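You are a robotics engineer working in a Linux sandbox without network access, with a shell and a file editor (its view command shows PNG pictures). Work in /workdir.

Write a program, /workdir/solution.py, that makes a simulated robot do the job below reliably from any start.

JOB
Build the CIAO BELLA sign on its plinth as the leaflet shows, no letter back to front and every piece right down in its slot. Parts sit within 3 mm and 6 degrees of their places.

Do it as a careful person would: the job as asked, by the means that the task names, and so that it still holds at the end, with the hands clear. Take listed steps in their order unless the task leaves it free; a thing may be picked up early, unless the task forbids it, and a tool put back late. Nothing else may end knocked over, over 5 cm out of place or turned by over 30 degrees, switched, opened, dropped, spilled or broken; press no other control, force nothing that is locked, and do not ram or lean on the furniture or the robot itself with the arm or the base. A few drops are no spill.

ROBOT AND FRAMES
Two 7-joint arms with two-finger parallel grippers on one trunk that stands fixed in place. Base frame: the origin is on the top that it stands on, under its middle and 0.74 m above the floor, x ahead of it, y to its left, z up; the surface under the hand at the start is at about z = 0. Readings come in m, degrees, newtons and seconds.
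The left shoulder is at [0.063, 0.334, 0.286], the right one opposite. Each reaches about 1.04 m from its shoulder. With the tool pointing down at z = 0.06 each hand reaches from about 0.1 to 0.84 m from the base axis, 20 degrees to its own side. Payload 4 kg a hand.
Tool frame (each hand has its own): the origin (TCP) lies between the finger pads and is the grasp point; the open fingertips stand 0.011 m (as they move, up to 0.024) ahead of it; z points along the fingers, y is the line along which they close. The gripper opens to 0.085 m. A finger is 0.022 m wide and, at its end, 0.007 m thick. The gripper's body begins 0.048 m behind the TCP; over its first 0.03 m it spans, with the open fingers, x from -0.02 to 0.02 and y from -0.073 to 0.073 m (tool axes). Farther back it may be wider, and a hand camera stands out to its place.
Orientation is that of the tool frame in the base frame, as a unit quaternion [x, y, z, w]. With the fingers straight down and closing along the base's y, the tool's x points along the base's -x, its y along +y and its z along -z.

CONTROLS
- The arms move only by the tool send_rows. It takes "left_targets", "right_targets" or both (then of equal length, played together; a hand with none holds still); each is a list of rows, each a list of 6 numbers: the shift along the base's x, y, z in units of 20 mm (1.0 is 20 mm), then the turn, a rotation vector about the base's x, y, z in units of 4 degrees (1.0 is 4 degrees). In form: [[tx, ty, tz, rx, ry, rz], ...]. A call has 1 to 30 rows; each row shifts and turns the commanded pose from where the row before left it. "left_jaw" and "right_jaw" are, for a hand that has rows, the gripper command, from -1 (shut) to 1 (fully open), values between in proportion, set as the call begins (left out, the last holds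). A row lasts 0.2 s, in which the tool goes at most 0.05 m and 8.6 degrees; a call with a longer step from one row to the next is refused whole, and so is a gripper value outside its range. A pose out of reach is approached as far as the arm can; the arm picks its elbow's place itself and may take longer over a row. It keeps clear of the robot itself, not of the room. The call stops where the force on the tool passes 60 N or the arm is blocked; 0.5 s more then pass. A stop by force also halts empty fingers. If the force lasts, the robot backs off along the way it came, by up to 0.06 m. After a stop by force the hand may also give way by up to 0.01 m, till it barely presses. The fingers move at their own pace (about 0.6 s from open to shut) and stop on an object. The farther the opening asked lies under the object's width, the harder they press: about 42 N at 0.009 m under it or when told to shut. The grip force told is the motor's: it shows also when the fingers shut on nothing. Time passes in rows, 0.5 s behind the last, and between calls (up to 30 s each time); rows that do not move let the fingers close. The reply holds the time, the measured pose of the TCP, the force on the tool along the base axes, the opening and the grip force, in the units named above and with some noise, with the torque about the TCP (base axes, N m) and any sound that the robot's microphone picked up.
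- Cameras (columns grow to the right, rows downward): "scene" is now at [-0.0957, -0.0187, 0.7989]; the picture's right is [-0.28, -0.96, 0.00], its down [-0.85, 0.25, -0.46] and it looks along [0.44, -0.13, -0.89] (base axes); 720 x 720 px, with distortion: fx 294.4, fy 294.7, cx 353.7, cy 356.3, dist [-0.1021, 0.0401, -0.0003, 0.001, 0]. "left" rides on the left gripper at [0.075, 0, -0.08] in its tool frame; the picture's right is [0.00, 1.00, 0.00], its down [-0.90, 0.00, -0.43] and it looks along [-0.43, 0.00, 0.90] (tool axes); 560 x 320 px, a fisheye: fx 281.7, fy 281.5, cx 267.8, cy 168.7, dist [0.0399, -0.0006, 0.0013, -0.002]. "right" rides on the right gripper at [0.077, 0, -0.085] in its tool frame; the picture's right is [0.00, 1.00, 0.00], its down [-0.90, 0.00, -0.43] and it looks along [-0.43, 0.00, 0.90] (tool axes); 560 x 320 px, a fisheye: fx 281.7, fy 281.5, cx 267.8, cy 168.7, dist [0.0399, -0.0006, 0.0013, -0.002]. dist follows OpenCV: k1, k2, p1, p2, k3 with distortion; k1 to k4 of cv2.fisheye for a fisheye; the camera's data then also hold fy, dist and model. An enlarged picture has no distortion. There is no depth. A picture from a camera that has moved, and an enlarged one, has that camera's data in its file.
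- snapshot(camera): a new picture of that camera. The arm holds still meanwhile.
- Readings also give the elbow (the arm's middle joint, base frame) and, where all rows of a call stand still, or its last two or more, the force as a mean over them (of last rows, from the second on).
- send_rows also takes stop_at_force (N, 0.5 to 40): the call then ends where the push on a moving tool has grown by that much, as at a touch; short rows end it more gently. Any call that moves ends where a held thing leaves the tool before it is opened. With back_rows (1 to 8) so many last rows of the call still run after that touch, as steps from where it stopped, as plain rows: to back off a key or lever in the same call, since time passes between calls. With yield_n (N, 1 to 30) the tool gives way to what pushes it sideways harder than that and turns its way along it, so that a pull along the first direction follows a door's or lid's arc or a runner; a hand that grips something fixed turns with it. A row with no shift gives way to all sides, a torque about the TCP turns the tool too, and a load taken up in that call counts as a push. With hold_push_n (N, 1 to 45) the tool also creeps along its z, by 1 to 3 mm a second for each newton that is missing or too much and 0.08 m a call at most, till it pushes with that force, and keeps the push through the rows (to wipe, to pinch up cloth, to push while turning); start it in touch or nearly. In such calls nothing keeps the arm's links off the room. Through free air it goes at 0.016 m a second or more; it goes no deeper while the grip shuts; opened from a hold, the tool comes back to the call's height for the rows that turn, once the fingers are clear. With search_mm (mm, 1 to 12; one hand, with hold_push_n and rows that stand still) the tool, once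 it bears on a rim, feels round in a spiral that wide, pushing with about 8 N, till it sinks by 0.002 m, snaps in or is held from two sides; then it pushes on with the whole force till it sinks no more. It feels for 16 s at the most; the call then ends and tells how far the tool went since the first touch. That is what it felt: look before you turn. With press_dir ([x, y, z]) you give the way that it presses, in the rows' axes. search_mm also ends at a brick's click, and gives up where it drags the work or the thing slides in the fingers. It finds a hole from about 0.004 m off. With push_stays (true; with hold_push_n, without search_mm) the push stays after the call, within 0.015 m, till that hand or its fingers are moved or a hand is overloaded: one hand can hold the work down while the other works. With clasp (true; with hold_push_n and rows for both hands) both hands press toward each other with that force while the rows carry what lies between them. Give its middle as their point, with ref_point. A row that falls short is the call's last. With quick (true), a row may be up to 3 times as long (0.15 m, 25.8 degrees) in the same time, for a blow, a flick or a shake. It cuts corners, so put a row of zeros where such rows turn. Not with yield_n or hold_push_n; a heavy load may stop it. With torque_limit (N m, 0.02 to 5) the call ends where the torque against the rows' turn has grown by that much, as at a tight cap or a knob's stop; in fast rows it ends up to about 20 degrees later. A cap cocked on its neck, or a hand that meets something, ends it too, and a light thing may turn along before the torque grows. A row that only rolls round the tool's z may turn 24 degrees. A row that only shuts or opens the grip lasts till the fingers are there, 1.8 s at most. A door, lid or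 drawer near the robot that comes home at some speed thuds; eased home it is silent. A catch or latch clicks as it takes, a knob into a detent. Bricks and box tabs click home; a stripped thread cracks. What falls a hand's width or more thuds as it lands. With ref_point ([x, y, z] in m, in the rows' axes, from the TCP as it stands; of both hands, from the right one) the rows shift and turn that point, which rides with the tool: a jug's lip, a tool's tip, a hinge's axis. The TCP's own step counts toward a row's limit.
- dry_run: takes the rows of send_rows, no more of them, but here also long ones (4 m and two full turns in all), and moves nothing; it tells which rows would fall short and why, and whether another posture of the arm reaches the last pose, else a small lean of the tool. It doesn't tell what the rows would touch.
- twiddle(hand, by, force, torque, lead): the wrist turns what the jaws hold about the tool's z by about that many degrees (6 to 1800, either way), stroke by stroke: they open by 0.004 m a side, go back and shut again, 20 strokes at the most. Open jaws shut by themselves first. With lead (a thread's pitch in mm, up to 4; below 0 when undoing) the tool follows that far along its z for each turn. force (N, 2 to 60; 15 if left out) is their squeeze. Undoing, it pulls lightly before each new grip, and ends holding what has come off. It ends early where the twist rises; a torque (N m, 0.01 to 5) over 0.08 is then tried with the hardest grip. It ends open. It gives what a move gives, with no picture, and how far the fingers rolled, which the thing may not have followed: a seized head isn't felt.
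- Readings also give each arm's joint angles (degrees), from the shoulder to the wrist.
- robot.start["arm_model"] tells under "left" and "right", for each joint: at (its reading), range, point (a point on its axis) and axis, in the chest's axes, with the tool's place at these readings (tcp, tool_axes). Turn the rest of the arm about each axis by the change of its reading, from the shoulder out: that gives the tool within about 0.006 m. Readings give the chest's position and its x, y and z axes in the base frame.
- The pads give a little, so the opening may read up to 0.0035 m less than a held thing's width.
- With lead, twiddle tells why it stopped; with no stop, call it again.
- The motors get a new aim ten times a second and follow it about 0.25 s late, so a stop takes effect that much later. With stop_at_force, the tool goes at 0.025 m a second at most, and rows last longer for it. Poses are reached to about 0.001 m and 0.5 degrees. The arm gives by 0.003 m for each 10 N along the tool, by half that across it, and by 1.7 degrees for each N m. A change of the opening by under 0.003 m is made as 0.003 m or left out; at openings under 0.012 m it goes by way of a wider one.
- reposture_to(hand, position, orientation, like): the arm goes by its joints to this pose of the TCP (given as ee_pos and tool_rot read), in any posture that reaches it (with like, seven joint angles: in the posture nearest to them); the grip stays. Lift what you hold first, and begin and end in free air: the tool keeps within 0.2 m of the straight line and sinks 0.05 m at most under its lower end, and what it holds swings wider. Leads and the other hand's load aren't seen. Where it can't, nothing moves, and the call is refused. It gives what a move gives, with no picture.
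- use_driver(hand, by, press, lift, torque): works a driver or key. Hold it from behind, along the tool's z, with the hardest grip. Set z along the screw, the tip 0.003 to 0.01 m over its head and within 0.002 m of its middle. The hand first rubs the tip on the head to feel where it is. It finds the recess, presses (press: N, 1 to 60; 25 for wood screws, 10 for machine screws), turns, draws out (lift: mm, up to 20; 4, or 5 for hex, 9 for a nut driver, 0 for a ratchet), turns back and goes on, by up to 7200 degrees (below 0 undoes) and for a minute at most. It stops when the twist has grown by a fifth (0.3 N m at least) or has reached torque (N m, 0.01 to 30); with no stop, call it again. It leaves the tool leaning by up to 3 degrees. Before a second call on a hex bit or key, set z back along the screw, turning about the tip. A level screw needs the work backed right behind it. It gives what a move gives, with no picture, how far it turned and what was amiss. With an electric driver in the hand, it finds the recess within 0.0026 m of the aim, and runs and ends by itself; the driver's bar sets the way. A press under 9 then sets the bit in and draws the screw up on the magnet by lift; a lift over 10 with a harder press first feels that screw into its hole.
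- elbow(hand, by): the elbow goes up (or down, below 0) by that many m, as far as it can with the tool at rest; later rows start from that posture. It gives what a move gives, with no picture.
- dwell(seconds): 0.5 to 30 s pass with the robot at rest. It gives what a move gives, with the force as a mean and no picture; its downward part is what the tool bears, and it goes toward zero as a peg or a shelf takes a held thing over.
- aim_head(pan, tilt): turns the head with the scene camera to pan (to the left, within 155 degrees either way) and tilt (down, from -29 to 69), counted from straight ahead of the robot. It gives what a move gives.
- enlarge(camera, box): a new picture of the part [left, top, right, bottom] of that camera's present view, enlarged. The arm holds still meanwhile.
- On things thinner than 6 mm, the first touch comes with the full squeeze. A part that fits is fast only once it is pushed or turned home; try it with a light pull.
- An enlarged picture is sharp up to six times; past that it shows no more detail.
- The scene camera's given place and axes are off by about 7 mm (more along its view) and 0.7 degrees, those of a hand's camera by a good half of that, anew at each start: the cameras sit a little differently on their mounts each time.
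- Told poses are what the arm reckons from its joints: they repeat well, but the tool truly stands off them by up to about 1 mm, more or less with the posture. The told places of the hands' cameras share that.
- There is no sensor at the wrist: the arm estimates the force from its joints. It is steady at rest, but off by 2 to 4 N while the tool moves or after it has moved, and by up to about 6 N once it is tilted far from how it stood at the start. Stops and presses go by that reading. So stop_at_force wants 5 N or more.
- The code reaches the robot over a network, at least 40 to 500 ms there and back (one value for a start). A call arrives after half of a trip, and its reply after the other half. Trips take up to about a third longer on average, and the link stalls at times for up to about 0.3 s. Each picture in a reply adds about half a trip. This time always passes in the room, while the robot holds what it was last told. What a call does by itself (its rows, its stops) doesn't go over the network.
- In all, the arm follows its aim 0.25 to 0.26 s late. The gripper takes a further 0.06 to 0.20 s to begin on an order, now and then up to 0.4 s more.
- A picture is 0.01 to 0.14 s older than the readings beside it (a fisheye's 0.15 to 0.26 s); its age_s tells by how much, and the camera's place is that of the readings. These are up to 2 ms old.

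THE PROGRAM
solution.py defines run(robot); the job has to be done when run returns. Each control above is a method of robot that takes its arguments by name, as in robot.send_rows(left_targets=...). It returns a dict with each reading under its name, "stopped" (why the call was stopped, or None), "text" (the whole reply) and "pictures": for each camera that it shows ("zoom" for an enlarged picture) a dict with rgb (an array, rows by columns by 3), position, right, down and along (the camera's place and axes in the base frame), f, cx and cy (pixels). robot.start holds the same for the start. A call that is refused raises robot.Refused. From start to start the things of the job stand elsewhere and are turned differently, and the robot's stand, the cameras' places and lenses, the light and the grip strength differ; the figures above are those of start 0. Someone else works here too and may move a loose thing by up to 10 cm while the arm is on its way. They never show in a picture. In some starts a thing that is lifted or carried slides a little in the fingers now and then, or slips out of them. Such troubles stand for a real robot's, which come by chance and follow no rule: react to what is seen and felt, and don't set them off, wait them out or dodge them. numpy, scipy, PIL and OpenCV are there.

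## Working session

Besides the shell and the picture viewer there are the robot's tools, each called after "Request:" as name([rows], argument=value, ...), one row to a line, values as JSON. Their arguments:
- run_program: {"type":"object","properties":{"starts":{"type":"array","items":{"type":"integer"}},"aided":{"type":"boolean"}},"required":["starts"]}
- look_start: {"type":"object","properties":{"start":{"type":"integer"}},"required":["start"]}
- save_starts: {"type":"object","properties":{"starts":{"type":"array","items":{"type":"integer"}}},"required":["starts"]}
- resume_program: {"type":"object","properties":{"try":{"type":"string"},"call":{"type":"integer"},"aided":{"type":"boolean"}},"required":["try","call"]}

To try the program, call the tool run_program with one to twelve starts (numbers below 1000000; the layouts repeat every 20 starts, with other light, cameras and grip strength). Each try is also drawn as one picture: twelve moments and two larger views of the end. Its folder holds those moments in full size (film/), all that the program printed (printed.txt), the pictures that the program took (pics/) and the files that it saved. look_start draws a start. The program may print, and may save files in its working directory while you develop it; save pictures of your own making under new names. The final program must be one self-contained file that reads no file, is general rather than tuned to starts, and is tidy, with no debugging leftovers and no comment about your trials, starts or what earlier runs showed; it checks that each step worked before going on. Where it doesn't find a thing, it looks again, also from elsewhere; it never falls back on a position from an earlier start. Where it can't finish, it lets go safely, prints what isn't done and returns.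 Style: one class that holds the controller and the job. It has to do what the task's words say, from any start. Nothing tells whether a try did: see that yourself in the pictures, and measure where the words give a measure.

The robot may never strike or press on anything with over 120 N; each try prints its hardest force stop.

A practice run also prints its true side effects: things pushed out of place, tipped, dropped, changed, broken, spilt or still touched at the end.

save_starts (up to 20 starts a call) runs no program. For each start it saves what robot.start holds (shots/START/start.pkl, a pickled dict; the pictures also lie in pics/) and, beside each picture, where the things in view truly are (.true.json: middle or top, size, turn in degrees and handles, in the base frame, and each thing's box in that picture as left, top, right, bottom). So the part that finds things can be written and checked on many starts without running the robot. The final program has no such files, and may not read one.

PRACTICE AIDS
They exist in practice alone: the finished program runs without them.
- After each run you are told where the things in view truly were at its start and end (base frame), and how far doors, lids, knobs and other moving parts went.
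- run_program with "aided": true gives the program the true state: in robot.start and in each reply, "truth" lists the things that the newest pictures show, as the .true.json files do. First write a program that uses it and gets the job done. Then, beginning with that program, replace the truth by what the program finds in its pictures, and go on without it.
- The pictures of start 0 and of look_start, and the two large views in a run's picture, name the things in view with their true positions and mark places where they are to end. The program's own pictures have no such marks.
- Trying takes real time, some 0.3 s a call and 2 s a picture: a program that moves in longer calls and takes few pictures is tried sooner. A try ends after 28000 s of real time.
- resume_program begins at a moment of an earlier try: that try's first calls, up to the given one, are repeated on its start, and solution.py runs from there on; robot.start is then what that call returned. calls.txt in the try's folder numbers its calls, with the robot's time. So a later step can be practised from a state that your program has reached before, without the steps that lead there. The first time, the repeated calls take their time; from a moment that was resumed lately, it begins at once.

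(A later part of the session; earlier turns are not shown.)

```bash
cd /workdir; cat src/a_geom.py src/b_motion.py
```

```text
"""Builds the CIAO BELLA sign: each piece is found by its shape and set in its slot.

Poses are 4 x 4 matrices in metres. The frame of a piece, and that of the plinth, has x along
the reading direction, y to the back and z up; a piece's origin is the underside of its foot.
"""
from collections import Counter
from contextlib import suppress
from itertools import islice, pairwise, product, takewhile
from types import SimpleNamespace

import cv2
import numpy as np
from numpy.linalg import inv, norm
from scipy.linalg import block_diag
from scipy.ndimage import gaussian_filter1d
from scipy.spatial.transform import Rotation

MM = 1e-3
HANDS = ("left", "right")
IDENTITY = np.eye(4)
NO_POINTS = np.empty((0, 3))

# The leaflet's steps in their order, as (piece, (step of the plinth, slot from the left)).
LEAFLET_ORDER = (
    ("pink B", ("low", 0)), ("pink E", ("low", 1)),
    ("pink L", ("low", 2)), ("pink L", ("low", 3)), ("pink A", ("low", 4)),
    ("blue C", ("high", 1)), ("blue I", ("high", 2)),
    ("blue A", ("high", 3)), ("blue O", ("high", 4)),
    ("yellow lemon", ("high", 0)), ("yellow lemon", ("high", 5)),
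)
KINDS = Counter(kind for kind, _ in LEAFLET_ORDER)
PATIENCE = 14  # how many tries a slot gets; one that goes wrong counts double

# Sizes of the kit.
PLINTH_HALF = (0.185, 0.057)
RISER_Y = 0.001
STEPS = {"low": (5, -0.033, 0.026), "high": (6, 0.029, 0.092)}  # slots, their y, their z
SLOT_PITCH = 0.058
SLOT_HALF = (0.0122, 0.0062)
TAB = 0.016
THICKNESS = 0.016
FOOT = (0.05, 0.018, 0.006)
HOLDER_HALF, HOLDER_TOP = (0.105, 0.06), 0.022
LEAFLET_HALF, LEAFLET_LENGTH, LEAFLET_LEAN = 0.21, 0.297, 27

# Vision.
COLOURS = {  # ranges of hue, each with the least saturation
    "pink": [(-32, 11, 0.3)], "blue": [(195, 250, 0.33)],
    "yellow": [(36, 62, 0.78), (60, 150, 0.36)], "wood": [(17, 42, 0.36)]}
PIECE_COLOURS = ("pink", "blue", "yellow")
CLEAR_DOUBT, SURE_DOUBT, LOST_DOUBT = 0.17, 0.35, 0.65  # how much pictures speak against a piece
FAIR_AGREEMENT = 0.62  # the share of the plinth's edges that a picture has to bear out
DARK = (12, 24)  # the brightness from which a colour begins to show, and shows fully
RELIEF_CELL = 0.00025
ATTITUDES = {  # first guesses for each shape, their error (mm, degrees), and a doubt on top
    "upright": (3, ((10, 10, 3), (0.3, 0.3, 15)), 0.0),
    "fallen": (4, ((10, 10, 1.5), (1, 1, 15)), 0.01),
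    "leaning": (8, (15, 15), 0.06)}

# The hand and the arm.
PINCH = 0.012  # from the TCP to the part of the pads that holds a piece
PAD_HALF = 0.011
APPROACH = 0.06  # how far over its grasp a hand stops to look
ARRIVAL, HOVER = 0.096, 0.046  # the same for a piece over its place
SPARE = 0.013  # how much wider than a piece the fingers open
FULL_OPENING = 0.085
TOOL_LEAN = 60  # how far from straight down the fingers may point to take or leave a piece
DETOUR_COST = 5.0  # the least that a plan by way of the table costs
LINK_RADIUS = 0.048
JOINT_LOW = np.array([-150, -60, -1, 14, -150, 12, -160])
JOINT_HIGH = np.array([150, 100, 1, 143, 150, 113, 160])


def require(condition, trouble):
    if not condition:
        raise RuntimeError(trouble)


# Poses.

def shift(x=0.0, y=0.0, z=0.0):
    pose = np.eye(4)
    pose[:3, 3] = x, y, z
    return pose


def turn(axis, degrees):
    i, j = {"x": (1, 2), "y": (2, 0), "z": (0, 1)}[axis]
    cos, sin = np.cos(np.radians(degrees)), np.sin(np.radians(degrees))
    pose = np.eye(4)
    pose[i, i], pose[i, j], pose[j, i], pose[j, j] = cos, -sin, sin, cos
    return pose


def frame(origin, rotation):
    pose = shift(*origin)
    pose[:3, :3] = rotation
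    return pose


def from_twist(twist):
    return frame(twist[:3], Rotation.from_rotvec(twist[3:]).as_matrix())


def to_twist(pose):
    return np.r_[pose[:3, 3], Rotation.from_matrix(pose[:3, :3]).as_rotvec()]


def apart(a, b):
    """The distance (m) and the angle (degrees) between two poses."""
    twist = to_twist(inv(a) @ b)
    return norm(twist[:3]), np.degrees(norm(twist[3:]))


def blend(a, b, share):
    return a @ from_twist(share * to_twist(inv(a) @ b))


def line(start, end, stride=0.04):
    """Poses on the straight way to an end, each no more than a row from the last."""
    distance, angle = apart(start, end)
    count = int(max(distance / stride, angle / 8)) + 1
    return [blend(start, end, share) for share in np.arange(1, count + 1) / count]


def way_out(pose, height, distance, shoulder):
    """Poses from one up to a height, and on by a distance toward where an arm moves freely."""
    path = [pose]
    if pose[2, 3] < height:
        path += line(pose, shift(z=height - pose[2, 3]) @ pose)
    point = path[-1][:3, 3]
    toward = np.clip(point - shoulder, (0.3, -0.35, 0), (0.45, 0.35, 1)) + shoulder - point
    if distance and norm(toward) > 0.02:
        path += line(path[-1], shift(*min(distance, norm(toward)) * unit(toward)) @ path[-1])
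    return path


def to_rows(path):
    """The rows of send_rows that lead from the first pose of a path through the others."""
    turns = Rotation.from_matrix([b[:3, :3] @ a[:3, :3].T for a, b in pairwise(path)])
    return np.hstack([np.diff([pose[:3, 3] for pose in path], axis=0) / 0.02,
                      turns.as_rotvec(degrees=True) / 4]).tolist()


def moved(pose, points):
    return np.asarray(points) @ pose[:3, :3].T + pose[:3, 3]


def unit(vectors):
    return vectors / np.maximum(norm(vectors, axis=-1, keepdims=True), 1e-12)


def dot(a, b):
    return np.sum(a * b, axis=-1)


def ramp(values, zero, one):
    return np.clip((values - zero) / (one - zero), 0, 1)


def lean(pose):
    """How far the z of a pose is from upright, in degrees."""
    return np.degrees(np.arccos(np.clip(pose[2, 2], -1, 1)))


def heading(pose):
    return np.degrees(np.arctan2(pose[1, 0], pose[0, 0]))


def squared(pose, height=0.0):
    """A pose set exactly upright at a height."""
    return shift(*pose[:2, 3], height) @ turn("z", heading(pose))


def backed(tool, distance):
    """A tool pose drawn up as steeply as it can be without shifting the fingers sideways."""
    return shift(*distance * unit((0, 0, 1) - tool[2, 1] * tool[:3, 1])) @ tool


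def ball(centre, radius):
    return centre + radius * unit(np.array(list(product((-1, 0, 1), repeat=3))))


def spread_out(points, gap):
    """The points that keep a gap from all those before them."""
    taken = []
    for point in points:
        if all(norm(point - other) > gap for other in taken):
            taken.append(point)
            yield point


def subset(table, keep):
    return SimpleNamespace(**{name: rows[keep] for name, rows in vars(table).items()})


# Solids are boxes with rounded edges: (pose, half sizes, radius).

def box(pose, low, high):
    low, high = np.array(low), np.array(high)
    return pose @ shift(*(low + high) / 2), (high - low) / 2, 0.0


def rod(a, b, radius):
    a, b = np.array(a, float), np.array(b, float)
    rotation = Rotation.align_vectors([b - a], [[0, 0, 1]])[0].as_matrix()
    return frame((a + b) / 2, rotation), np.array([0, 0, norm(b - a) / 2]), radius


def placed(pose, solids):
    return [(pose @ own, half, radius) for own, half, radius in solids]


def stacked(solids):
    poses, halves, radii = (np.array(part) for part in zip(*solids))
    return SimpleNamespace(into=inv(poses), half=halves, radius=radii)


def within(stack, points):
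    """The points in the frame of each solid of a stack, as solids by axes by points."""
    return stack.into[:, :3, :3] @ points.T + stack.into[:, :3, 3:]


def distances(stack, points):
    """How far each point is from each solid, below zero inside."""
    beyond = np.abs(within(stack, points)) - stack.half[..., None]
    outside = np.sqrt(np.sum(np.maximum(beyond, 0) ** 2, axis=1))
    return outside + np.minimum(beyond.max(axis=1), 0) - stack.radius[:, None]


def least_gap(stack, points):
    """The least distance of points from solids, told up to 0.03 m."""
    middle = points.mean(axis=0)
    near = distances(stack, middle[None])[:, 0] < norm(points - middle, axis=1).max() + 0.03
    return distances(subset(stack, near), points).min(initial=0.03)


def hidden(solids, points, eye):
    """Which points have a solid between themselves and the eye."""
    stack = stacked(solids)
    start = within(stack, points)
    ray = within(stack, eye[None]) - start + 1e-12
    half = (stack.half + stack.radius[:, None])[..., None]
    a, b = (-half - start) / ray, (half - start) / ray
    enter, leave = np.minimum(a, b).max(axis=1), np.maximum(a, b).min(axis=1)
    return ((enter < leave) & (leave > 0) & (enter < 1)).any(axis=0)


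def skin(solids, spacing):
    """Points on the faces of boxes."""
    points = []
    for pose, half, _ in solids:
        axes = [np.linspace(-1, 1, int(np.ceil(2 * h / spacing)) + 1) for h in half]
        grid = np.array(list(product(*axes)))
        points.append(moved(pose, grid[np.abs(grid).max(axis=1) == 1] * half))
    return np.vstack(points)


# The gripper and its grasps.

def fingertip(opening):
    """How far the fingertips stand ahead of the TCP."""
    return np.sqrt(0.057 ** 2 - (opening / 2 - 0.005) ** 2) - 0.032


def finger_solids(opening):
    """Both fingers with their linkage, in the tool frame."""
    pad, tip = opening / 2, fingertip(opening)
    hinge, knuckle = (pad + 0.0075, tip - 0.044), (pad + 0.0255, tip - 0.051)
    links = ((hinge, (0.0127, -0.076), 0.02), (hinge, knuckle, 0.0135),
             (knuckle, (0.06, -0.061 - 0.3 * opening), 0.0135))
    finger = [box(IDENTITY, (-PAD_HALF, pad, tip - 0.0375), (PAD_HALF, pad + 0.007, tip)),
              box(IDENTITY, (-0.008, pad + 0.007, tip - 0.042), (0.008, pad + 0.0125, tip - 0.006))]
    for (y0, z0), (y1, z1), width in links:
        along = shift(0, y0, z0) @ turn("x", np.degrees(np.arctan2(z1 - z0, y1 - y0)))
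        length = np.hypot(y1 - y0, z1 - z0)
        finger.append(box(along, (-width, -0.005, -0.006), (width, length + 0.005, 0.006)))
    return finger + placed(turn("z", 180), finger)


def hand_solids(opening):
    """The gripper in the tool frame; its last five solids are the wrist and the cameras."""
    return finger_solids(opening) + [
        box(IDENTITY, (-0.015, -0.02, -0.065), (0.015, 0.02, -0.047)),
        box(IDENTITY, (-0.015, -0.04, -0.1), (0.015, 0.04, -0.065)),
        box(IDENTITY, (-0.036, -0.036, -0.17), (0.036, 0.036, -0.095)),
        box(IDENTITY, (-0.053, -0.016, -0.12), (-0.03, 0.016, -0.08)),
        box(IDENTITY, (0.036, -0.045, -0.167), (0.077, 0.045, -0.127)),
        box(IDENTITY, (0.036, -0.008, -0.122), (0.07, 0.008, -0.1)),
        box(shift(0.081, 0, -0.098) @ turn("y", -25), (-0.014, -0.016, -0.013),
            (0.014, 0.016, 0.011)),
    ]


def both_ways(pose, width, cost):
    """The two grasps at a tool pose in a piece's frame, with the camera on either side."""
    return [SimpleNamespace(pose=pose @ turn("z", flip), width=width, cost=cost)
            for flip in (0, 180)]


def face_grasps(pinch):
    """Grasps of the two faces of a piece from above: those that suit a slot."""
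    for tilt in (0, 12, -12, 22, -22, 32, -32, 42, -42, 52, -52):
        pose = shift(*pinch) @ turn("y", tilt) @ turn("x", 180) @ shift(z=-PINCH)
        yield from both_ways(pose, THICKNESS, abs(tilt) / (30 if tilt > 0 else 20))


def foot_grasps():
    """Grasps of a foot by its ends or its faces, with which a fallen piece can be righted."""
    length, thickness, height = FOOT
    for side, tilt in product((-1, 1), (35, 45, 55)):
        corner = shift(0, -side * 0.004, height) @ turn("x", 180 - side * tilt)
        pose = corner @ shift(0, -side * PAD_HALF, -fingertip(length)) @ turn("z", 90)
        yield from both_ways(pose, length, 2 + abs(tilt - 45) / 30)
    for end, tilt in product((-1, 1), (40, 55, 90, 135, 180)):
        pose = shift(end * 0.013, 0, 0.007) @ turn("y", end * tilt) @ turn("x", 180)
        yield from both_ways(pose @ shift(z=-PINCH), thickness, 2.5)


def rim_grasps(rim):
    """Grasps of a lying piece from straight above, wherever its rim has two opposite spots."""
    for angle in range(0, 180, 15):
        along, _, aside = moved(turn("y", -angle), rim).T
        for offset in np.arange(aside.min() - 0.007, aside.max() + 0.008, 0.005):
            pad, lane = (np.abs(aside - offset) < PAD_HALF + margin for margin in (0, 0.0025))
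            low, high = along[pad].min(), along[pad].max()
            a, b = (aside[pad & (np.abs(along - end) < 0.4 * MM)] for end in (low, high))
            overlap = min(a.max(), b.max()) - max(a.min(), b.min())
            if (overlap > -0.08 * (high - low) and np.ptp(along[lane]) < high - low + 0.003 < 0.07
                    and max(np.abs(a - offset).min(), np.abs(b - offset).min()) < 0.008):
                for side in (-1, 1):
                    pose = (turn("y", angle) @ shift((low + high) / 2, 0, offset)
                            @ turn("x", side * 90) @ turn("z", 90)
                            @ shift(z=0.004 - fingertip(high - low)))
                    yield from both_ways(pose, high - low, 2 + 3 * ramp(overlap, 0.004, -0.002))


def touches(piece):
    """Grasps of no width: the tips of the shut fingers on the top of a piece."""
    hull = moved(piece.pose, piece.model.hull)
    top = hull[hull[:, 2] > hull[:, 2].max() - 0.002].mean(axis=0)
    for side, tilt, aside in product(range(0, 360, 30), (0, 25), (0, 0.007)):
        tips = shift(*top) @ turn("z", side) @ shift(aside) @ turn("y", tilt) @ turn("x", 180)
        yield from both_ways(inv(piece.pose) @ tips @ shift(z=-fingertip(0)), 0, tilt / 25 + aside)


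# The shapes of the kit.

def arc(x, z, rx, rz, start, end):
    angles = np.radians(np.linspace(start, end, int(abs(end - start) / 15) + 2))
    return list(zip(x + rx * np.cos(angles), z + rz * np.sin(angles)))


def mirrored(outline):
    return [(-x, z) for x, z in reversed(outline)]


def drawings():
    """The faces of the pieces in mm over the foot: their parts as (half thickness, outline,
    holes), whether they read the same from behind, and where the fingers take them."""
    half_a = [(9, 11.4), (11.8, 0), (23.3, 0), (7.7, 58)]
    half_i = [(13, 0), (13, 11), (5.5, 11), (5.5, 47), (13, 47), (13, 58)]
    half_lemon = ([(7, 0)] + arc(0, 18, 21, 17, -70.5, -13) + [(24.3, 16.1), (26, 18), (24.3, 19.9)]
                  + arc(0, 18, 21, 17, 13, 84))
    leaf = [(9.8, 33), (14.5, 37.3), (17.8, 43.2), (18.8, 50.6), (11.6, 48.9), (5.8, 45),
            (2, 39.8), (0.7, 34.9)]
    bowls = arc(2.5, 18, 18, 18, -90, 48) + arc(1.2, 41.5, 16.5, 16.5, -33, 90)
    return {
        "A": ([(8, half_a + mirrored(half_a), [(-5.6, 23), (0, 45), (5.6, 23)])], True, (0, 38)),
        "B": ([(8, [(-19.5, 58), (-19.5, 0)] + bowls,
                [(-8.5, 11), (-8.5, 25)] + arc(2.5, 18, 7, 7, 90, -90),
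                [(-8.5, 36), (-8.5, 47)] + arc(1.2, 41.5, 5.5, 5.5, 90, -90))], False, (-5, 39)),
        "C": ([(8, arc(3, 29, 23.5, 29, 50, 310) + arc(3, 29, 12.5, 18, 305, 55))],
              False, (-8, 40)),
< truncated lines 375-674 >
        for front, back in zip(*faces):
            for wall in np.stack([front, np.roll(front, 1, 0), np.roll(back, 1, 0), back], axis=1):
                cv2.fillConvexPoly(image, wall, 1, shift=4)
    if inv(to_camera)[2, 3] < 0:
        tab = np.rint(16 * to_pixels(view, moved(to_camera, model.tab))).astype(np.int32)
        cv2.fillConvexPoly(image, cv2.convexHull(tab), 0, shift=4)
    return image


def grown(mask, pixels):
    return cv2.dilate(mask, cv2.getStructuringElement(cv2.MORPH_ELLIPSE, (2 * pixels + 1,) * 2))


class SignBuilder:
    """The controller of the two arms and the job that they do."""

    def __init__(self, robot):
        self.robot = robot
        self.state = dict(robot.start)
        self.lens = dict(robot.start["pictures"])
        self.aim = {hand: self.tool(hand) for hand in HANDS}
        self.arms = {hand: self.arm_geometry(hand) for hand in HANDS}
        self.camera_mount = {hand: inv(self.tool(hand)) @ told_pose(self.lens[hand])
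                             for hand in HANDS}
        self.camera_error = {hand: estimate(IDENTITY, error((4, 4, 9), 0.45)) for hand in HANDS}
        self.camera_error["scene"] = estimate(IDENTITY, error((7, 7, 14), 0.7))
        self.models = {shape: piece_model(*drawing) for shape, drawing in drawings().items()}
        self.skins = {}
        self.chance = np.random.default_rng(0)
        self.wide = None  # the latest picture of the whole table
        self.table = self.plinth = self.leaflet = None
        self.holders, self.pieces = [], []
        self.held = None  # the piece in a hand, with that hand, its grasp and its true grip
        self.lost_at = NO_POINTS  # where a piece was last missed

    # The arms.

    def tool(self, hand):
        rotation = Rotation.from_quat(self.state[f"{hand}_tool_rot"]).as_matrix()
        return frame(self.state[f"{hand}_ee_pos"], rotation)

    def joints(self, hand):
        return np.array(self.state[f"{hand}_joint angles"])

    def opening(self, hand):
        return self.state[f"{hand}_gripper_width"]

    def arm_geometry(self, hand):
        model = self.state["arm_model"][hand]
        points = np.array(model["point"])
        shoulder = np.add(self.state["chest position"], (*points[0, :2], points[1, 2]))
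        return SimpleNamespace(shoulder=shoulder, side=-np.sign(model["axis"][0][2]),
                               upper=norm(points[3] - points[1]), fore=norm(points[5] - points[3]),
                               wrist=norm(model["tcp"] - points[5]))

    def forward(self, hand, joints):
        """The tool's pose at these joint angles, and the shoulder, elbow and wrist."""
        arm = self.arms[hand]
        q = joints * (-arm.side, 1, arm.side, 1, arm.side, 1, arm.side)
        elbow = shift(*arm.shoulder) @ turn("z", q[0]) @ turn("y", q[1]) @ shift(z=arm.upper)
        wrist = elbow @ turn("z", q[2]) @ turn("y", q[3]) @ shift(z=arm.fore)
        tool = wrist @ turn("z", q[4]) @ turn("y", q[5]) @ turn("z", q[6] + 180)
        return tool @ shift(z=arm.wrist), np.array([arm.shoulder, elbow[:3, 3], wrist[:3, 3]])

    def posture(self, hand, pose, near=None):
        """The joint angles for a pose with the elbow straight up. With `near` they are unwrapped
        toward those angles; without, None stands for a pose that is not well within reach."""
        arm = self.arms[hand]
        reach = pose[:3, 3] - arm.wrist * pose[:3, 2] - arm.shoulder
        cos = (reach @ reach - arm.upper ** 2 - arm.fore ** 2) / (2 * arm.upper * arm.fore)
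        bend = np.arccos(np.clip(cos, -1, 1))
        pitch = (np.arctan2(norm(reach[:2]), reach[2])
                 - np.arctan2(arm.fore * np.sin(bend), arm.upper + arm.fore * np.cos(bend)))
        swing, pitch, bend = np.degrees([np.arctan2(reach[1], reach[0]), pitch, bend])
        rest = turn("y", -pitch - bend) @ turn("z", -swing) @ pose @ turn("z", 180)
        twist, roll = np.degrees(np.arctan2((rest[1, 2], rest[2, 1]), (rest[0, 2], -rest[2, 0])))
        joints = np.array([-arm.side * swing, pitch, 0, bend,
                           arm.side * twist, lean(rest), arm.side * roll])
        if near is not None:
            joints[6] += 360 * round((near[4] + near[6] - joints[4] - joints[6]) / 360)
            return joints
        return joints if np.all((JOINT_LOW <= joints) & (joints <= JOINT_HIGH)) else None

    def resting(self, hand):
        """The posture in which an arm waits: high and turned out of the other's way."""
        return np.array([-65, 0, 0, 98, 0, 82, np.clip(self.joints(hand)[6], -100, 100)])

    # What is in the way.

    def arm_solids(self, hand, joints):
        tool, points = self.forward(hand, joints)
        links = [rod(a, b, LINK_RADIUS) for a, b in pairwise([*points, moved(tool, (0, 0, -0.19))])]
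        swing = shift(*points[0]) @ turn("z", -self.arms[hand].side * joints[0])
        return links + [box(swing, (-0.046, -0.075, -0.09), (0.046, 0.075, 0.05))]

    def trunk_solids(self):
        bases = [rod(arm.shoulder * (1, 1, 0), arm.shoulder, LINK_RADIUS)
                 for arm in self.arms.values()]
        return bases + [rod((0, 0, 0), (0, 0, 0.09), 0.048),
                        rod((-0.01, 0, 0.1), (-0.1, 0, 0.66), 0.022),
                        box(IDENTITY, (-0.06, -0.03, 0.05), (0.075, 0.03, 0.14))]

    def thing_solids(self, pieces=()):
        """The plinth, the leaflet and the given pieces."""
        solids = [solid for piece in pieces for solid in placed(piece.pose, piece.model.solids)]
        if self.plinth:
            solids += placed(self.plinth.pose, self.plinth.model.solids)
        if self.leaflet is not None:
            sheet = self.leaflet @ turn("x", -LEAFLET_LEAN)
            solids.append(box(sheet, (-LEAFLET_HALF - 0.005, -0.005, 0),
                              (LEAFLET_HALF + 0.005, 0.06, LEAFLET_LENGTH + 0.005)))
        return solids

    def holder_solids(self):
        return [box(pose, (*np.negative(HOLDER_HALF), 0), (*HOLDER_HALF, HOLDER_TOP))
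                for pose in self.holders]

    def others(self, piece):
        return [other for other in self.pieces if other is not piece]

    def obstacles(self, hand, piece=None, other_resting=True):
        """All that a hand has to keep clear of, but for a piece that it works on. Till the table
        has been seen, that is whatever is lower than the leaflet."""
        room = [box(IDENTITY, (-2, -2, -1), (2, 2, 0 if self.table else LEAFLET_LENGTH))]
        if self.table:
            room += [box(IDENTITY, (self.table.far, -2, 0), (2, 2, 2)),
                     box(IDENTITY, (-2, -2, 0), (2, self.table.right - 0.1, 0.28))]
        other = HANDS[hand == "left"]
        joints = self.resting(other) if other_resting else self.joints(other)
        robot = self.trunk_solids() + self.arm_solids(other, joints) + [
            box(self.forward(other, joints)[0], (-0.053, -0.074, -0.17), (0.097, 0.074, 0.025))]
        return stacked(room + self.holder_solids() + self.thing_solids(self.others(piece))
                       + [(pose, half, radius + 0.008) for pose, half, radius in robot])

    def clearance(self, hand, pose, opening, obstacles, load=NO_POINTS):
        """The least gap that the hand, its arm and a load (points in the tool frame) leave."""
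        key = round(opening, 3)
        if key not in self.skins:
            self.skins[key] = skin(hand_solids(key), 0.011)
        points = moved(pose, np.vstack([self.skins[key], load]))
        shoulder, elbow, wrist = self.forward(hand, self.posture(hand, pose, np.zeros(7)))[1]
        links = np.vstack([np.linspace(moved(pose, (0, 0, -0.19)), wrist, 4),
                           np.linspace(wrist, elbow, 8)])
        upper_arm = unit(elbow - shoulder)
        along = np.maximum((points - shoulder) @ upper_arm, 0)
        own = norm(points - shoulder - along[:, None] * upper_arm, axis=1)
        return min(least_gap(obstacles, points), own.min() - LINK_RADIUS - 0.012,
                   distances(obstacles, links).min() - LINK_RADIUS)

    # Finding a way.

    def sweep(self, hand, start, end, straight):
        """Poses between two postures, eased at both ends: the tool turns as the joints would
        turn it, and goes either straight or as the joints would take it."""
        shares = np.linspace(0, 1, 41)
        first, last = (self.forward(hand, joints)[0][:3, 3] for joints in (start, end))

        def at(share):
            pose = self.forward(hand, start + share * (end - start))[0]
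            return frame(first + share * (last - first), pose[:3, :3]) if straight else pose

        steps = [apart(a, b) for a, b in pairwise(map(at, shares))]
        rows = np.r_[0, np.cumsum([max(d / 0.042, a / 7.8, 1e-6) for d, a in steps])]
        pace = np.r_[0.5, np.ones(int(rows[-1])), 0.5]
        return list(map(at, np.interp(np.cumsum(pace) / pace.sum() * rows[-1], rows, shares)))

    def paths(self, hand, start, joints, goal):
        """Ways that an arm can take from a pose and its joint angles to a posture: the direct
        one, then ever higher ones, then such as first make for the open."""
        end, shoulder = self.forward(hand, goal)[0], self.arms[hand].shoulder
        for inward, height in product((0, 0.1, 0.25), (0, 0.18, 0.21, 0.24, 0.27, 0.31, 0.35, 0.4)):
            rise, fall = (way_out(pose, height, inward, shoulder) for pose in (start, end))
            first, last = self.posture(hand, rise[-1], joints), self.posture(hand, fall[-1], goal)
            if (not 0 < height < min(start[2, 3], end[2, 3]) and first[3] > 5
                    and all(self.posture(hand, pose) is not None for pose in fall[1:])):
                across = self.sweep(hand, first, last, True)
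                if all(8 < q[3] < 142 and q[5] > 10 and abs(q[0]) < 150
                       for q in (self.posture(hand, pose, goal) for pose in across)):
                    yield rise[1:] + across + fall[:-1][::-1]
                yield rise[1:] + self.sweep(hand, first, last, False) + fall[:-1][::-1]

    def route(self, hand, start, joints, goal, *body):
        """The lowest way that keeps a good gap, or failing that a narrow one, or None. The gap
        may shrink further toward tight ends. The body is what `clearance` takes."""
        ends = [(self.clearance(hand, pose, *body), pose[:3, 3])
                for pose in (start, self.forward(hand, goal)[0])]

        def is_clear(pose, margin):
            wanted = [gap - 0.002 + 0.1 * norm(pose[:3, 3] - end) for gap, end in ends]
            return self.clearance(hand, pose, *body) >= min(margin, *wanted)

        for margin in (0.018, 0.006):
            for path in self.paths(hand, start, joints, goal):
                if all(is_clear(blend(a, b, 0.5), margin) and is_clear(b, margin)
                       for a, b in pairwise([start] + path)):
                    return path
        return None

    # Moving.

    def in_reach(self, hand, path):
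        """Asks the robot whether it can follow a path from where the hand is."""
        kept = np.linspace(0, len(path) - 1, min(len(path), 30)).round().astype(int)
        rows = to_rows([self.aim[hand]] + [path[i] for i in kept])
        return "fall short" not in self.robot.dry_run(**{f"{hand}_targets": rows})["text"]

    def note(self, hand, reply):
        """Takes in the readings after a move, and notices when a held piece has gone."""
        self.state.update(reply)
        self.aim[hand] = self.tool(hand)
        piece = self.held
        if piece and piece.hand == hand:
            piece.pose = self.tool(hand) @ piece.grip
            if ("left the tool" in (reply["stopped"] or "")
                    or self.opening(hand) < piece.grasp.width / 3):
                self.held = None
                self.lose(piece, "slipped out of the fingers")

    def follow(self, hand, path, opening=None, **options):
        """Takes the tool through poses. Returns why it stopped, or None."""
        if opening is not None:
            options[f"{hand}_jaw"] = 2 * min(opening / FULL_OPENING, 1) - 1
        for first in range(0, len(path), 30):
            part = path[first:first + 30]
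            options[f"{hand}_targets"] = to_rows([self.aim[hand]] + part)
            reply = self.robot.send_rows(**options)
            self.note(hand, reply)
            if reply["stopped"]:
                return reply["stopped"]
            if "hold_push_n" not in options and apart(part[-1], self.tool(hand))[0] < 0.004:
                self.aim[hand] = blend(part[-1], self.tool(hand), 0.3)
        return None

    def slide(self, hand, pose, stride=0.03, **options):
        return self.follow(hand, line(self.aim[hand], pose, stride), **options)

    def stay(self, hand, opening=None, **options):
        """Lets the fingers move, or the tool press, while it goes nowhere."""
        self.follow(hand, [self.aim[hand]] * 3, opening, **options)

    def reposture(self, hand, goal):
        pose = self.forward(hand, goal)[0]
        try:
            reply = self.robot.reposture_to(
                hand=hand, position=pose[:3, 3].tolist(), like=goal.tolist(),
                orientation=Rotation.from_matrix(pose[:3, :3]).as_quat().tolist())
        except self.robot.Refused:
            return False
        self.note(hand, reply)
        return not reply["stopped"]

    def travel(self, hand, goal, opening=None):
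        """Takes an arm clear of everything to a posture. Returns whether it got there."""
        piece = self.held
        load = moved(piece.grip, piece.model.skin) if piece and piece.hand == hand else NO_POINTS
        path = self.route(hand, self.aim[hand], self.joints(hand), goal,
                          opening or self.opening(hand),
                          self.obstacles(hand, piece, other_resting=False), load)
        if path is None:
            return False
        if not self.in_reach(hand, path):
            upright = self.posture(hand, self.aim[hand])
            if upright is None or not (self.reposture(hand, upright) and self.in_reach(hand, path)):
                return False
        if self.follow(hand, path, opening):
            return False
        twisted = abs(self.joints(hand)[2]) > 30 or abs(self.joints(hand)[6]) > 168
        if twisted and not self.reposture(hand, goal):
            sag = self.forward(hand, goal)[1][1, 2] - self.state[f"{hand}_elbow"][2]
            if sag > 0.05:
                self.note(hand, self.robot.elbow(hand=hand, by=sag))
        return apart(self.tool(hand), path[-1])[0] < 0.005

    def rest(self, hand):
        """Takes an arm to where it waits. Returns whether it is there."""
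        goal = self.resting(hand)
        there = apart(self.tool(hand), self.forward(hand, goal)[0])[0] < 0.03
        return there or self.travel(hand, goal)

    def send(self, hand, goal, opening=None):
        """Takes one arm to a posture after the other has made room."""
        return self.rest(HANDS[hand == "left"]) and self.travel(hand, goal, opening)
```

```bash
cd /workdir; sed -n 374,685p src/a_geom.py
```

```text
              False, (-8, 40)),
        "E": ([(8, [(-18, 0), (18, 0), (18, 11), (-7, 11), (-7, 24), (13, 24), (13, 35), (-7, 35),
                    (-7, 47), (18, 47), (18, 58), (-18, 58)])], False, (-7, 39)),
        "I": ([(8, half_i + mirrored(half_i))], True, (0, 39)),
        "L": ([(8, [(-18, 0), (18, 0), (18, 11), (-7, 11), (-7, 58), (-18, 58)])],
              False, (-12.5, 39)),
        "O": ([(8, arc(0, 29, 22.5, 29, 0, 360)[1:], arc(0, 29, 11.5, 18, 360, 0)[1:])],
              True, (0, 42)),
        "lemon": ([(8, half_lemon + mirrored(half_lemon)), (6, leaf), (6, mirrored(leaf))],
                  True, (0, 22)),
    }


def edge_points(a, b, spacing):
    count = max(1, round(norm(b - a) / spacing))
    return a + (b - a) * ((np.arange(count) + 0.5) / count)[:, None]


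def edge_table(edges):
    """Joins edges into arrays with a row for each point. An edge is (points, its direction, the
    normals of its two faces, the direction away from the body)."""
    names = ("point", "along", "first", "second", "away")
    table = SimpleNamespace(**{
        name: np.vstack([np.broadcast_to(edge[i], edge[0].shape) for edge in edges])
        for i, name in enumerate(names)})
    table.crease = dot(table.first, table.second) < 0.8
    return table


def prism_edges(half, loop, spacing=3 * MM):
    """The edges that a loop in x and z makes when it is drawn out along y."""
    across = np.array([0.0, 1.0, 0.0])
    corners = np.insert(loop, 1, 0, axis=1)
    along = unit(np.roll(corners, -1, axis=0) - corners)
    outward = np.cross(across, along)
    for i, (a, b) in enumerate(zip(corners, np.roll(corners, -1, axis=0))):
        for side in (across, -across):
            points = edge_points(a, b, spacing) + side * half
            yield points, along[i], outward[i], side, outward[i] + side
        if outward[i - 1] @ along[i] < 0:
            ridge = edge_points(a - across * half, a + across * half, spacing)
            yield ridge, across, outward[i - 1], outward[i], outward[i - 1] + outward[i]


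def inside(relief, points):
    """Which points lie in a piece, given the map of its half thickness over x and z."""
    cells = np.rint((points[..., ::2] + 0.04) / RELIEF_CELL).astype(int).clip(0, len(relief) - 1)
    return np.abs(points[..., 1]) < relief[cells[..., 1], cells[..., 0]]


def stable_stances(outlines):
    """The turns in which a piece stays on a level surface: on a face or on a side of its hull."""
    outlines = [loop.astype(np.float32) for loop in outlines]
    area, *moments = (sum(cv2.moments(loop)[name] for loop in outlines)
                      for name in ("m00", "m10", "m01"))
    middle, corners = np.divide(moments, area), cv2.convexHull(np.vstack(outlines))[:, 0]
    stances = [turn("x", 90), turn("x", -90)]
    for a, b in zip(corners, np.roll(corners, -1, axis=0)):
        length, along = norm(b - a), unit(b - a)
        if length > 0.01 and -0.003 < (middle - a) @ along < length + 0.003:
            stances.append(turn("y", np.degrees(np.arctan2(along[1], along[0]))))
    return stances


def piece_model(parts, symmetric, pinch):
    """All that vision and planning need to know of one shape."""
    foot = (8.85, [(-24.85, -5.9), (24.85, -5.9), (24.85, 0), (-24.85, 0)])
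    prisms = [(half * MM, [np.array(loop) * MM + (0, FOOT[2]) for loop in loops])
              for half, *loops in parts + [foot]]
    tab = np.array([(-0.012, 0), (-0.012, -TAB), (0.012, -TAB), (0.012, 0)])
    relief = np.zeros((480, 480))
    for half, loops in prisms + [(0.006, [tab])]:
        cells = [np.rint((loop + 0.04) / RELIEF_CELL).astype(np.int32) for loop in loops]
        relief = np.maximum(relief, cv2.fillPoly(np.zeros_like(relief), cells, half - 0.3 * MM))
    edges = edge_table([edge for half, loops in prisms for loop in loops
                        for edge in prism_edges(half, loop)])
    covered = inside(relief, edges.point + 0.6 * MM * edges.first - 0.5 * MM * edges.second)
    outlines = [loops[0] for _, loops in prisms] + [tab]
    rim = np.insert(np.vstack([edge_points(a, b, 0.5 * MM) for loop in outlines
                               for a, b in zip(loop, np.roll(loop, -1, axis=0))]), 1, 0, axis=1)
    body = rim[rim[:, 2] > FOOT[2] + MM]
    solids = [box(IDENTITY, (body[:, 0].min(), -THICKNESS / 2, FOOT[2]),
                  (body[:, 0].max(), THICKNESS / 2, body[:, 2].max())),
              box(IDENTITY, np.multiply(FOOT, (-0.5, -0.5, 0)), np.multiply(FOOT, (0.5, 0.5, 1))),
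              box(IDENTITY, (-0.012, -0.006, -TAB), (0.012, 0.006, 0))]
    faces = list(face_grasps(np.array([pinch[0] * MM, 0, pinch[1] * MM + FOOT[2]])))
    return SimpleNamespace(
        prisms=prisms, edges=subset(edges, ~covered), relief=cv2.erode(relief, np.ones((5, 5))),
        solids=solids, skin=skin(solids, 0.01), tab=skin(solids[2:], 1), symmetric=symmetric,
        hull=np.vstack([edges.point, skin(solids[1:], 1)]),
        middle=np.array([0, 0, body[:, 2].max() / 2]), face_grasps=faces,
        grasps=[*faces, *foot_grasps(), *rim_grasps(rim)], stances=stable_stances(outlines))


def rested(model, pose, height=0.0):
    """A pose of a piece, shifted up or down till its lowest point is at a height."""
    return shift(z=height - moved(pose, model.hull)[:, 2].min()) @ pose


def middle_of(piece):
    return moved(piece.pose, piece.model.middle)


def is_level(piece):
    """Whether a piece is turned as it would stand or lie on a level surface."""
    return any(piece.pose[2, :3] @ stance[2, :3] > np.cos(np.radians(3))
               for stance in piece.model.stances)


def on_ground(model, pose, expected_error):
    """An estimate of a loose piece, with its error about its middle along the room's axes."""
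    return estimate(pose, expected_error, frame(model.middle, pose[:3, :3].T))


def turned(model, a, b):
    """The angle between two poses of a piece, which may look the same from behind."""
    return min(apart(a, b @ turn("z", flip))[1] for flip in (0, 180)[:1 + model.symmetric])


def slid_guesses(tool, grip):
    """Estimates of a held piece: where it was in the fingers, and where it may have slid to."""
    downward = -backed(tool, 1)[:3, 3] + tool[:3, 3]
    for slide, angle in ((0, 0), (7, 0), (14, 0), (7, 9), (7, -9), (14, 9), (14, -9), (21, 0),
                         (-7, 0), (7, 20), (7, -20)):
        pinch = tool @ shift(z=PINCH)
        pose = shift(*slide * MM * downward) @ pinch @ turn("y", angle) @ inv(pinch) @ tool @ grip
        yield estimate(pose, error((4, 0.4, 4), (0.5, 5, 0.5)), inv(grip))


def raised_guesses(seat):
    """Estimates of a piece in a slot: right down, and ever higher."""
    yield estimate(seat, error(0.1, 0.2))
    for height in (0.004, 0.01, TAB):
        yield estimate(seat @ shift(z=height), error((0.5, 0.5, 3), (1, 2, 1)))


def facing_cost(piece, before, after):
    """The cost of turning an upright letter round so that it shows its other face."""
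    is_letter = piece.model.symmetric and piece.colour != "yellow"
    upright = max(lean(before), lean(after)) < 30
    return 8 * (is_letter and upright and before[:3, 0] @ after[:3, 0] < 0.1)


def plan_for(piece, hold, pose, slot, cost):
    """A plan to take a piece with a hold to a pose: in a slot, or with none on the table."""
    cost += apart(piece.pose, pose)[0]
    return SimpleNamespace(piece=piece, hand=hold.hand, grasp=hold.grasp, pose=pose, slot=slot,
                           cost=cost)


def slot_pose(step, index):
    count, y, z = STEPS[step]
    return shift((index - (count - 1) / 2) * SLOT_PITCH, y, z)


def plinth_edges():
    """The rims of the plinth's slots, and those of its edges that stand out against the table."""
    (length, depth), low, high = PLINTH_HALF, STEPS["low"][2], STEPS["high"][2]
    profile = np.array([(-depth, 0), (depth, 0), (depth, high), (RISER_Y, high), (RISER_Y, low),
                        (-depth, low)])
    edges = [[moved(turn("z", 90), part) for part in edge]
             for edge in prism_edges(length, profile, 8 * MM)]
    up, corners = np.array([0.0, 0.0, 1.0]), [(-1, -1, 0), (1, -1, 0), (1, 1, 0), (-1, 1, 0)]
    for _, slot in LEAFLET_ORDER:
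        rim = moved(slot_pose(*slot), np.multiply(corners + corners[:1], (*SLOT_HALF, 0)))
        for a, b in pairwise(rim):
            inward = np.cross(up, unit(b - a))
            edges.append((edge_points(a, b, 3 * MM), unit(b - a), inward, up, inward))
    table = edge_table(edges)
    table.crease = np.all(np.abs(table.point[:, :2]) < np.subtract(PLINTH_HALF, MM), axis=1)
    riser = table.crease & (np.abs(table.point[:, 1] - RISER_Y) < MM)
    return subset(table, ~riser & (table.point[:, 2] > MM))


def plinth_model():
    """The plinth's solids, its edges, and pairs of points of which the first looks whiter."""
    (length, depth), solids, pairs = PLINTH_HALF, [], []
    for step, front, back in (("low", -depth, RISER_Y), ("high", RISER_Y, depth)):
        count, y, z = STEPS[step]
        solids.append(box(IDENTITY, (-length, front, 0), (length, back, z)))
        pairs += [moved(slot_pose(step, index), [(side * 0.018, 0, 0), (side * 0.007, 0, 0)])
                  for index in range(count) for side in (-1, 1)]
        pairs += [((side * (length - 0.005), y + dy, z), (side * (length + 0.01), y + dy, z))
                  for side in (-1, 1) for dy in (-0.012, 0.012)]
    for x in np.linspace(-0.174, 0.174, 7):
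        pairs += [((x, depth - 0.005, STEPS["high"][2]), (x, depth + 0.006, STEPS["high"][2])),
                  ((x, 0.005 - depth, STEPS["low"][2]), (x, -depth - 0.012, 0))]
    return SimpleNamespace(edges=plinth_edges(), solids=solids, pairs=np.array(pairs), relief=None)


def holder_pairs():
    """Pairs of points just within and just without the border of a holder's top."""
    length, depth = HOLDER_HALF
    pairs = []
    for side in (-1, 1):
        pairs += [[(x, side * (depth + offset), HOLDER_TOP) for offset in (-0.005, 0.006)]
                  for x in np.linspace(-0.095, 0.095, 9)]
        pairs += [[(side * (length + offset), y, HOLDER_TOP) for offset in (-0.005, 0.006)]
                  for y in np.linspace(-0.05, 0.05, 6)]
    return np.array(pairs)


def leaflet_pairs():
    """Pairs of points just within and just without the border of the leaning leaflet."""
    pairs = [((side * (LEAFLET_HALF - 0.005), 0, z), (side * (LEAFLET_HALF + 0.007), 0, z))
             for side in (-1, 1) for z in np.linspace(0.02, LEAFLET_LENGTH - 0.02, 8)]
    for x in np.linspace(-0.19, 0.19, 8):
        pairs += [((x, 0, 0.006), (x, 0, -0.008)),
                  ((x, 0, LEAFLET_LENGTH - 0.006), (x, 0, LEAFLET_LENGTH + 0.008))]
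    return moved(turn("x", -LEAFLET_LEAN), pairs)


# Estimates and pictures.

def error(millimetres, degrees):
    """The expected error of a pose along and about its three axes."""
    return np.r_[np.ones(3) * millimetres * MM, np.radians(np.ones(3) * degrees)]


def estimate(pose, expected_error, pivot=IDENTITY):
    """A pose that pictures may correct, by about an error in a pivot frame that rides on it."""
    lever = np.eye(6)
    lever[:3, 3:] = np.cross(pivot[:3, 3], np.eye(3))
    weight = block_diag(pivot[:3, :3].T, pivot[:3, :3].T) @ lever / expected_error[:, None]
    return SimpleNamespace(pose=pose, prior=pose, weight=weight)


def expect(thing, guess):
    vars(thing).update(vars(guess))


def told_pose(picture):
    axes = np.column_stack([picture["right"], picture["down"], picture["along"]])
    return frame(picture["position"], Rotation.from_matrix(axes).as_matrix())


def to_pixels(view, points):
    """Where an undistorted picture shows points that are given in the camera's frame."""
    return points[..., :2] / np.maximum(points[..., 2:], 1e-3) * view.f + view.centre


def to_rays(view, pixels):
    return np.insert((pixels - view.centre) / view.f, 2, 1, axis=-1)


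def sampled(image, pixels, outside=0.0):
    return cv2.remap(image, pixels.astype(np.float32), None, cv2.INTER_LINEAR,
                     borderValue=(outside,) * 3)


def colour_share(rgb, colour, gloss=1.0):
    """How surely each pixel has one of the colours of the job, from 0 to 1. With a gloss, that
    many times paler will do."""
    hue, saturation, value = cv2.split(cv2.cvtColor(rgb, cv2.COLOR_RGB2HSV))
    saturation *= gloss
    share = 0
    for low, high, palest in COLOURS[colour]:
        off = np.abs((hue - (low + high) / 2 + 180) % 360 - 180) - (high - low) / 2
        share = np.maximum(share, ramp(off, 4, -4) * ramp(saturation, palest - 0.05, palest + 0.05))
    return (share * ramp(value, *DARK)).astype(np.float32)


def edge_offsets(profiles, margin, colour, outline):
    """Where in each run of pixels a thing of a colour has its edge, counted from the middle, and
    whether it shows one. The runs lead outward and have a margin at both ends."""
    slope = gaussian_filter1d(profiles, 1.5, axis=1, order=1)[:, margin:-margin]
    inner, outer = profiles[:, :-2 * margin], profiles[:, 2 * margin:]
    if colour == "white":
        fitting = ramp(inner.min(axis=2) / (inner.max(axis=2) + 1), 0.5, 0.62)
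        sharpness, contrast = -slope[..., 2], (inner - outer)[..., 2] / (inner[..., 2] + 20)
    else:
        share = colour_share(profiles, colour)
        own, beyond = share[:, :-2 * margin], share[:, 2 * margin:]
        fitting = own * np.where(outline[:, None], 1 - 0.75 * beyond, beyond)
        sharpness = norm(slope, axis=2)
        contrast = norm(inner - outer, axis=2) / (norm(inner, axis=2) + 30)
    rows, last = np.arange(len(profiles)), slope.shape[1] - 1
    nearness = 1 - 0.5 * np.linspace(-1, 1, last + 1) ** 2
    best = np.argmax(np.maximum(sharpness, 0) * fitting * nearness, axis=1)
    for _ in range(3):
        nearby = np.clip(best[:, None] + (-1, 0, 1), 0, last)
        best = nearby[rows, np.argmax(sharpness[rows[:, None], nearby], axis=1)]
    before, peak, after = (sharpness[rows, np.clip(best + i, 0, last)] for i in (-1, 0, 1))
    exact = best + 0.5 * (after - before) / np.maximum(2 * peak - before - after, 1e-6)
    found = ((fitting * contrast)[rows, best] > 0.035) & (best > 0) & (best < last)
    return exact.clip(0, last) - last / 2, found


def raised(points, eye, height):
    """Points drawn toward the eye till they are not under a height."""
    share = np.clip((height - points[..., 2:]) / (eye[2] - points[..., 2:]), 0, 1)
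    return points + share * (eye - points)


def silhouette(model, to_camera, view, size):
    """The pixels that the coloured part of a piece covers."""
    image = np.zeros((size, size), np.uint8)
    for half, loops in model.prisms:
        faces = [[np.rint(16 * to_pixels(view, moved(to_camera, np.insert(loop, 1, y, axis=1))))
                  .astype(np.int32) for loop in loops] for y in (-half, half)]
        cv2.fillPoly(image, faces[0], 1, shift=4)
        for front, back in zip(*faces):
            for wall in np.stack([front, np.roll(front, 1, 0), np.roll(back, 1, 0), back], axis=1):
                cv2.fillConvexPoly(image, wall, 1, shift=4)
    if inv(to_camera)[2, 3] < 0:
        tab = np.rint(16 * to_pixels(view, moved(to_camera, model.tab))).astype(np.int32)
        cv2.fillConvexPoly(image, cv2.convexHull(tab), 0, shift=4)
    return image


def grown(mask, pixels):
    return cv2.dilate(mask, cv2.getStructuringElement(cv2.MORPH_ELLIPSE, (2 * pixels + 1,) * 2))
```

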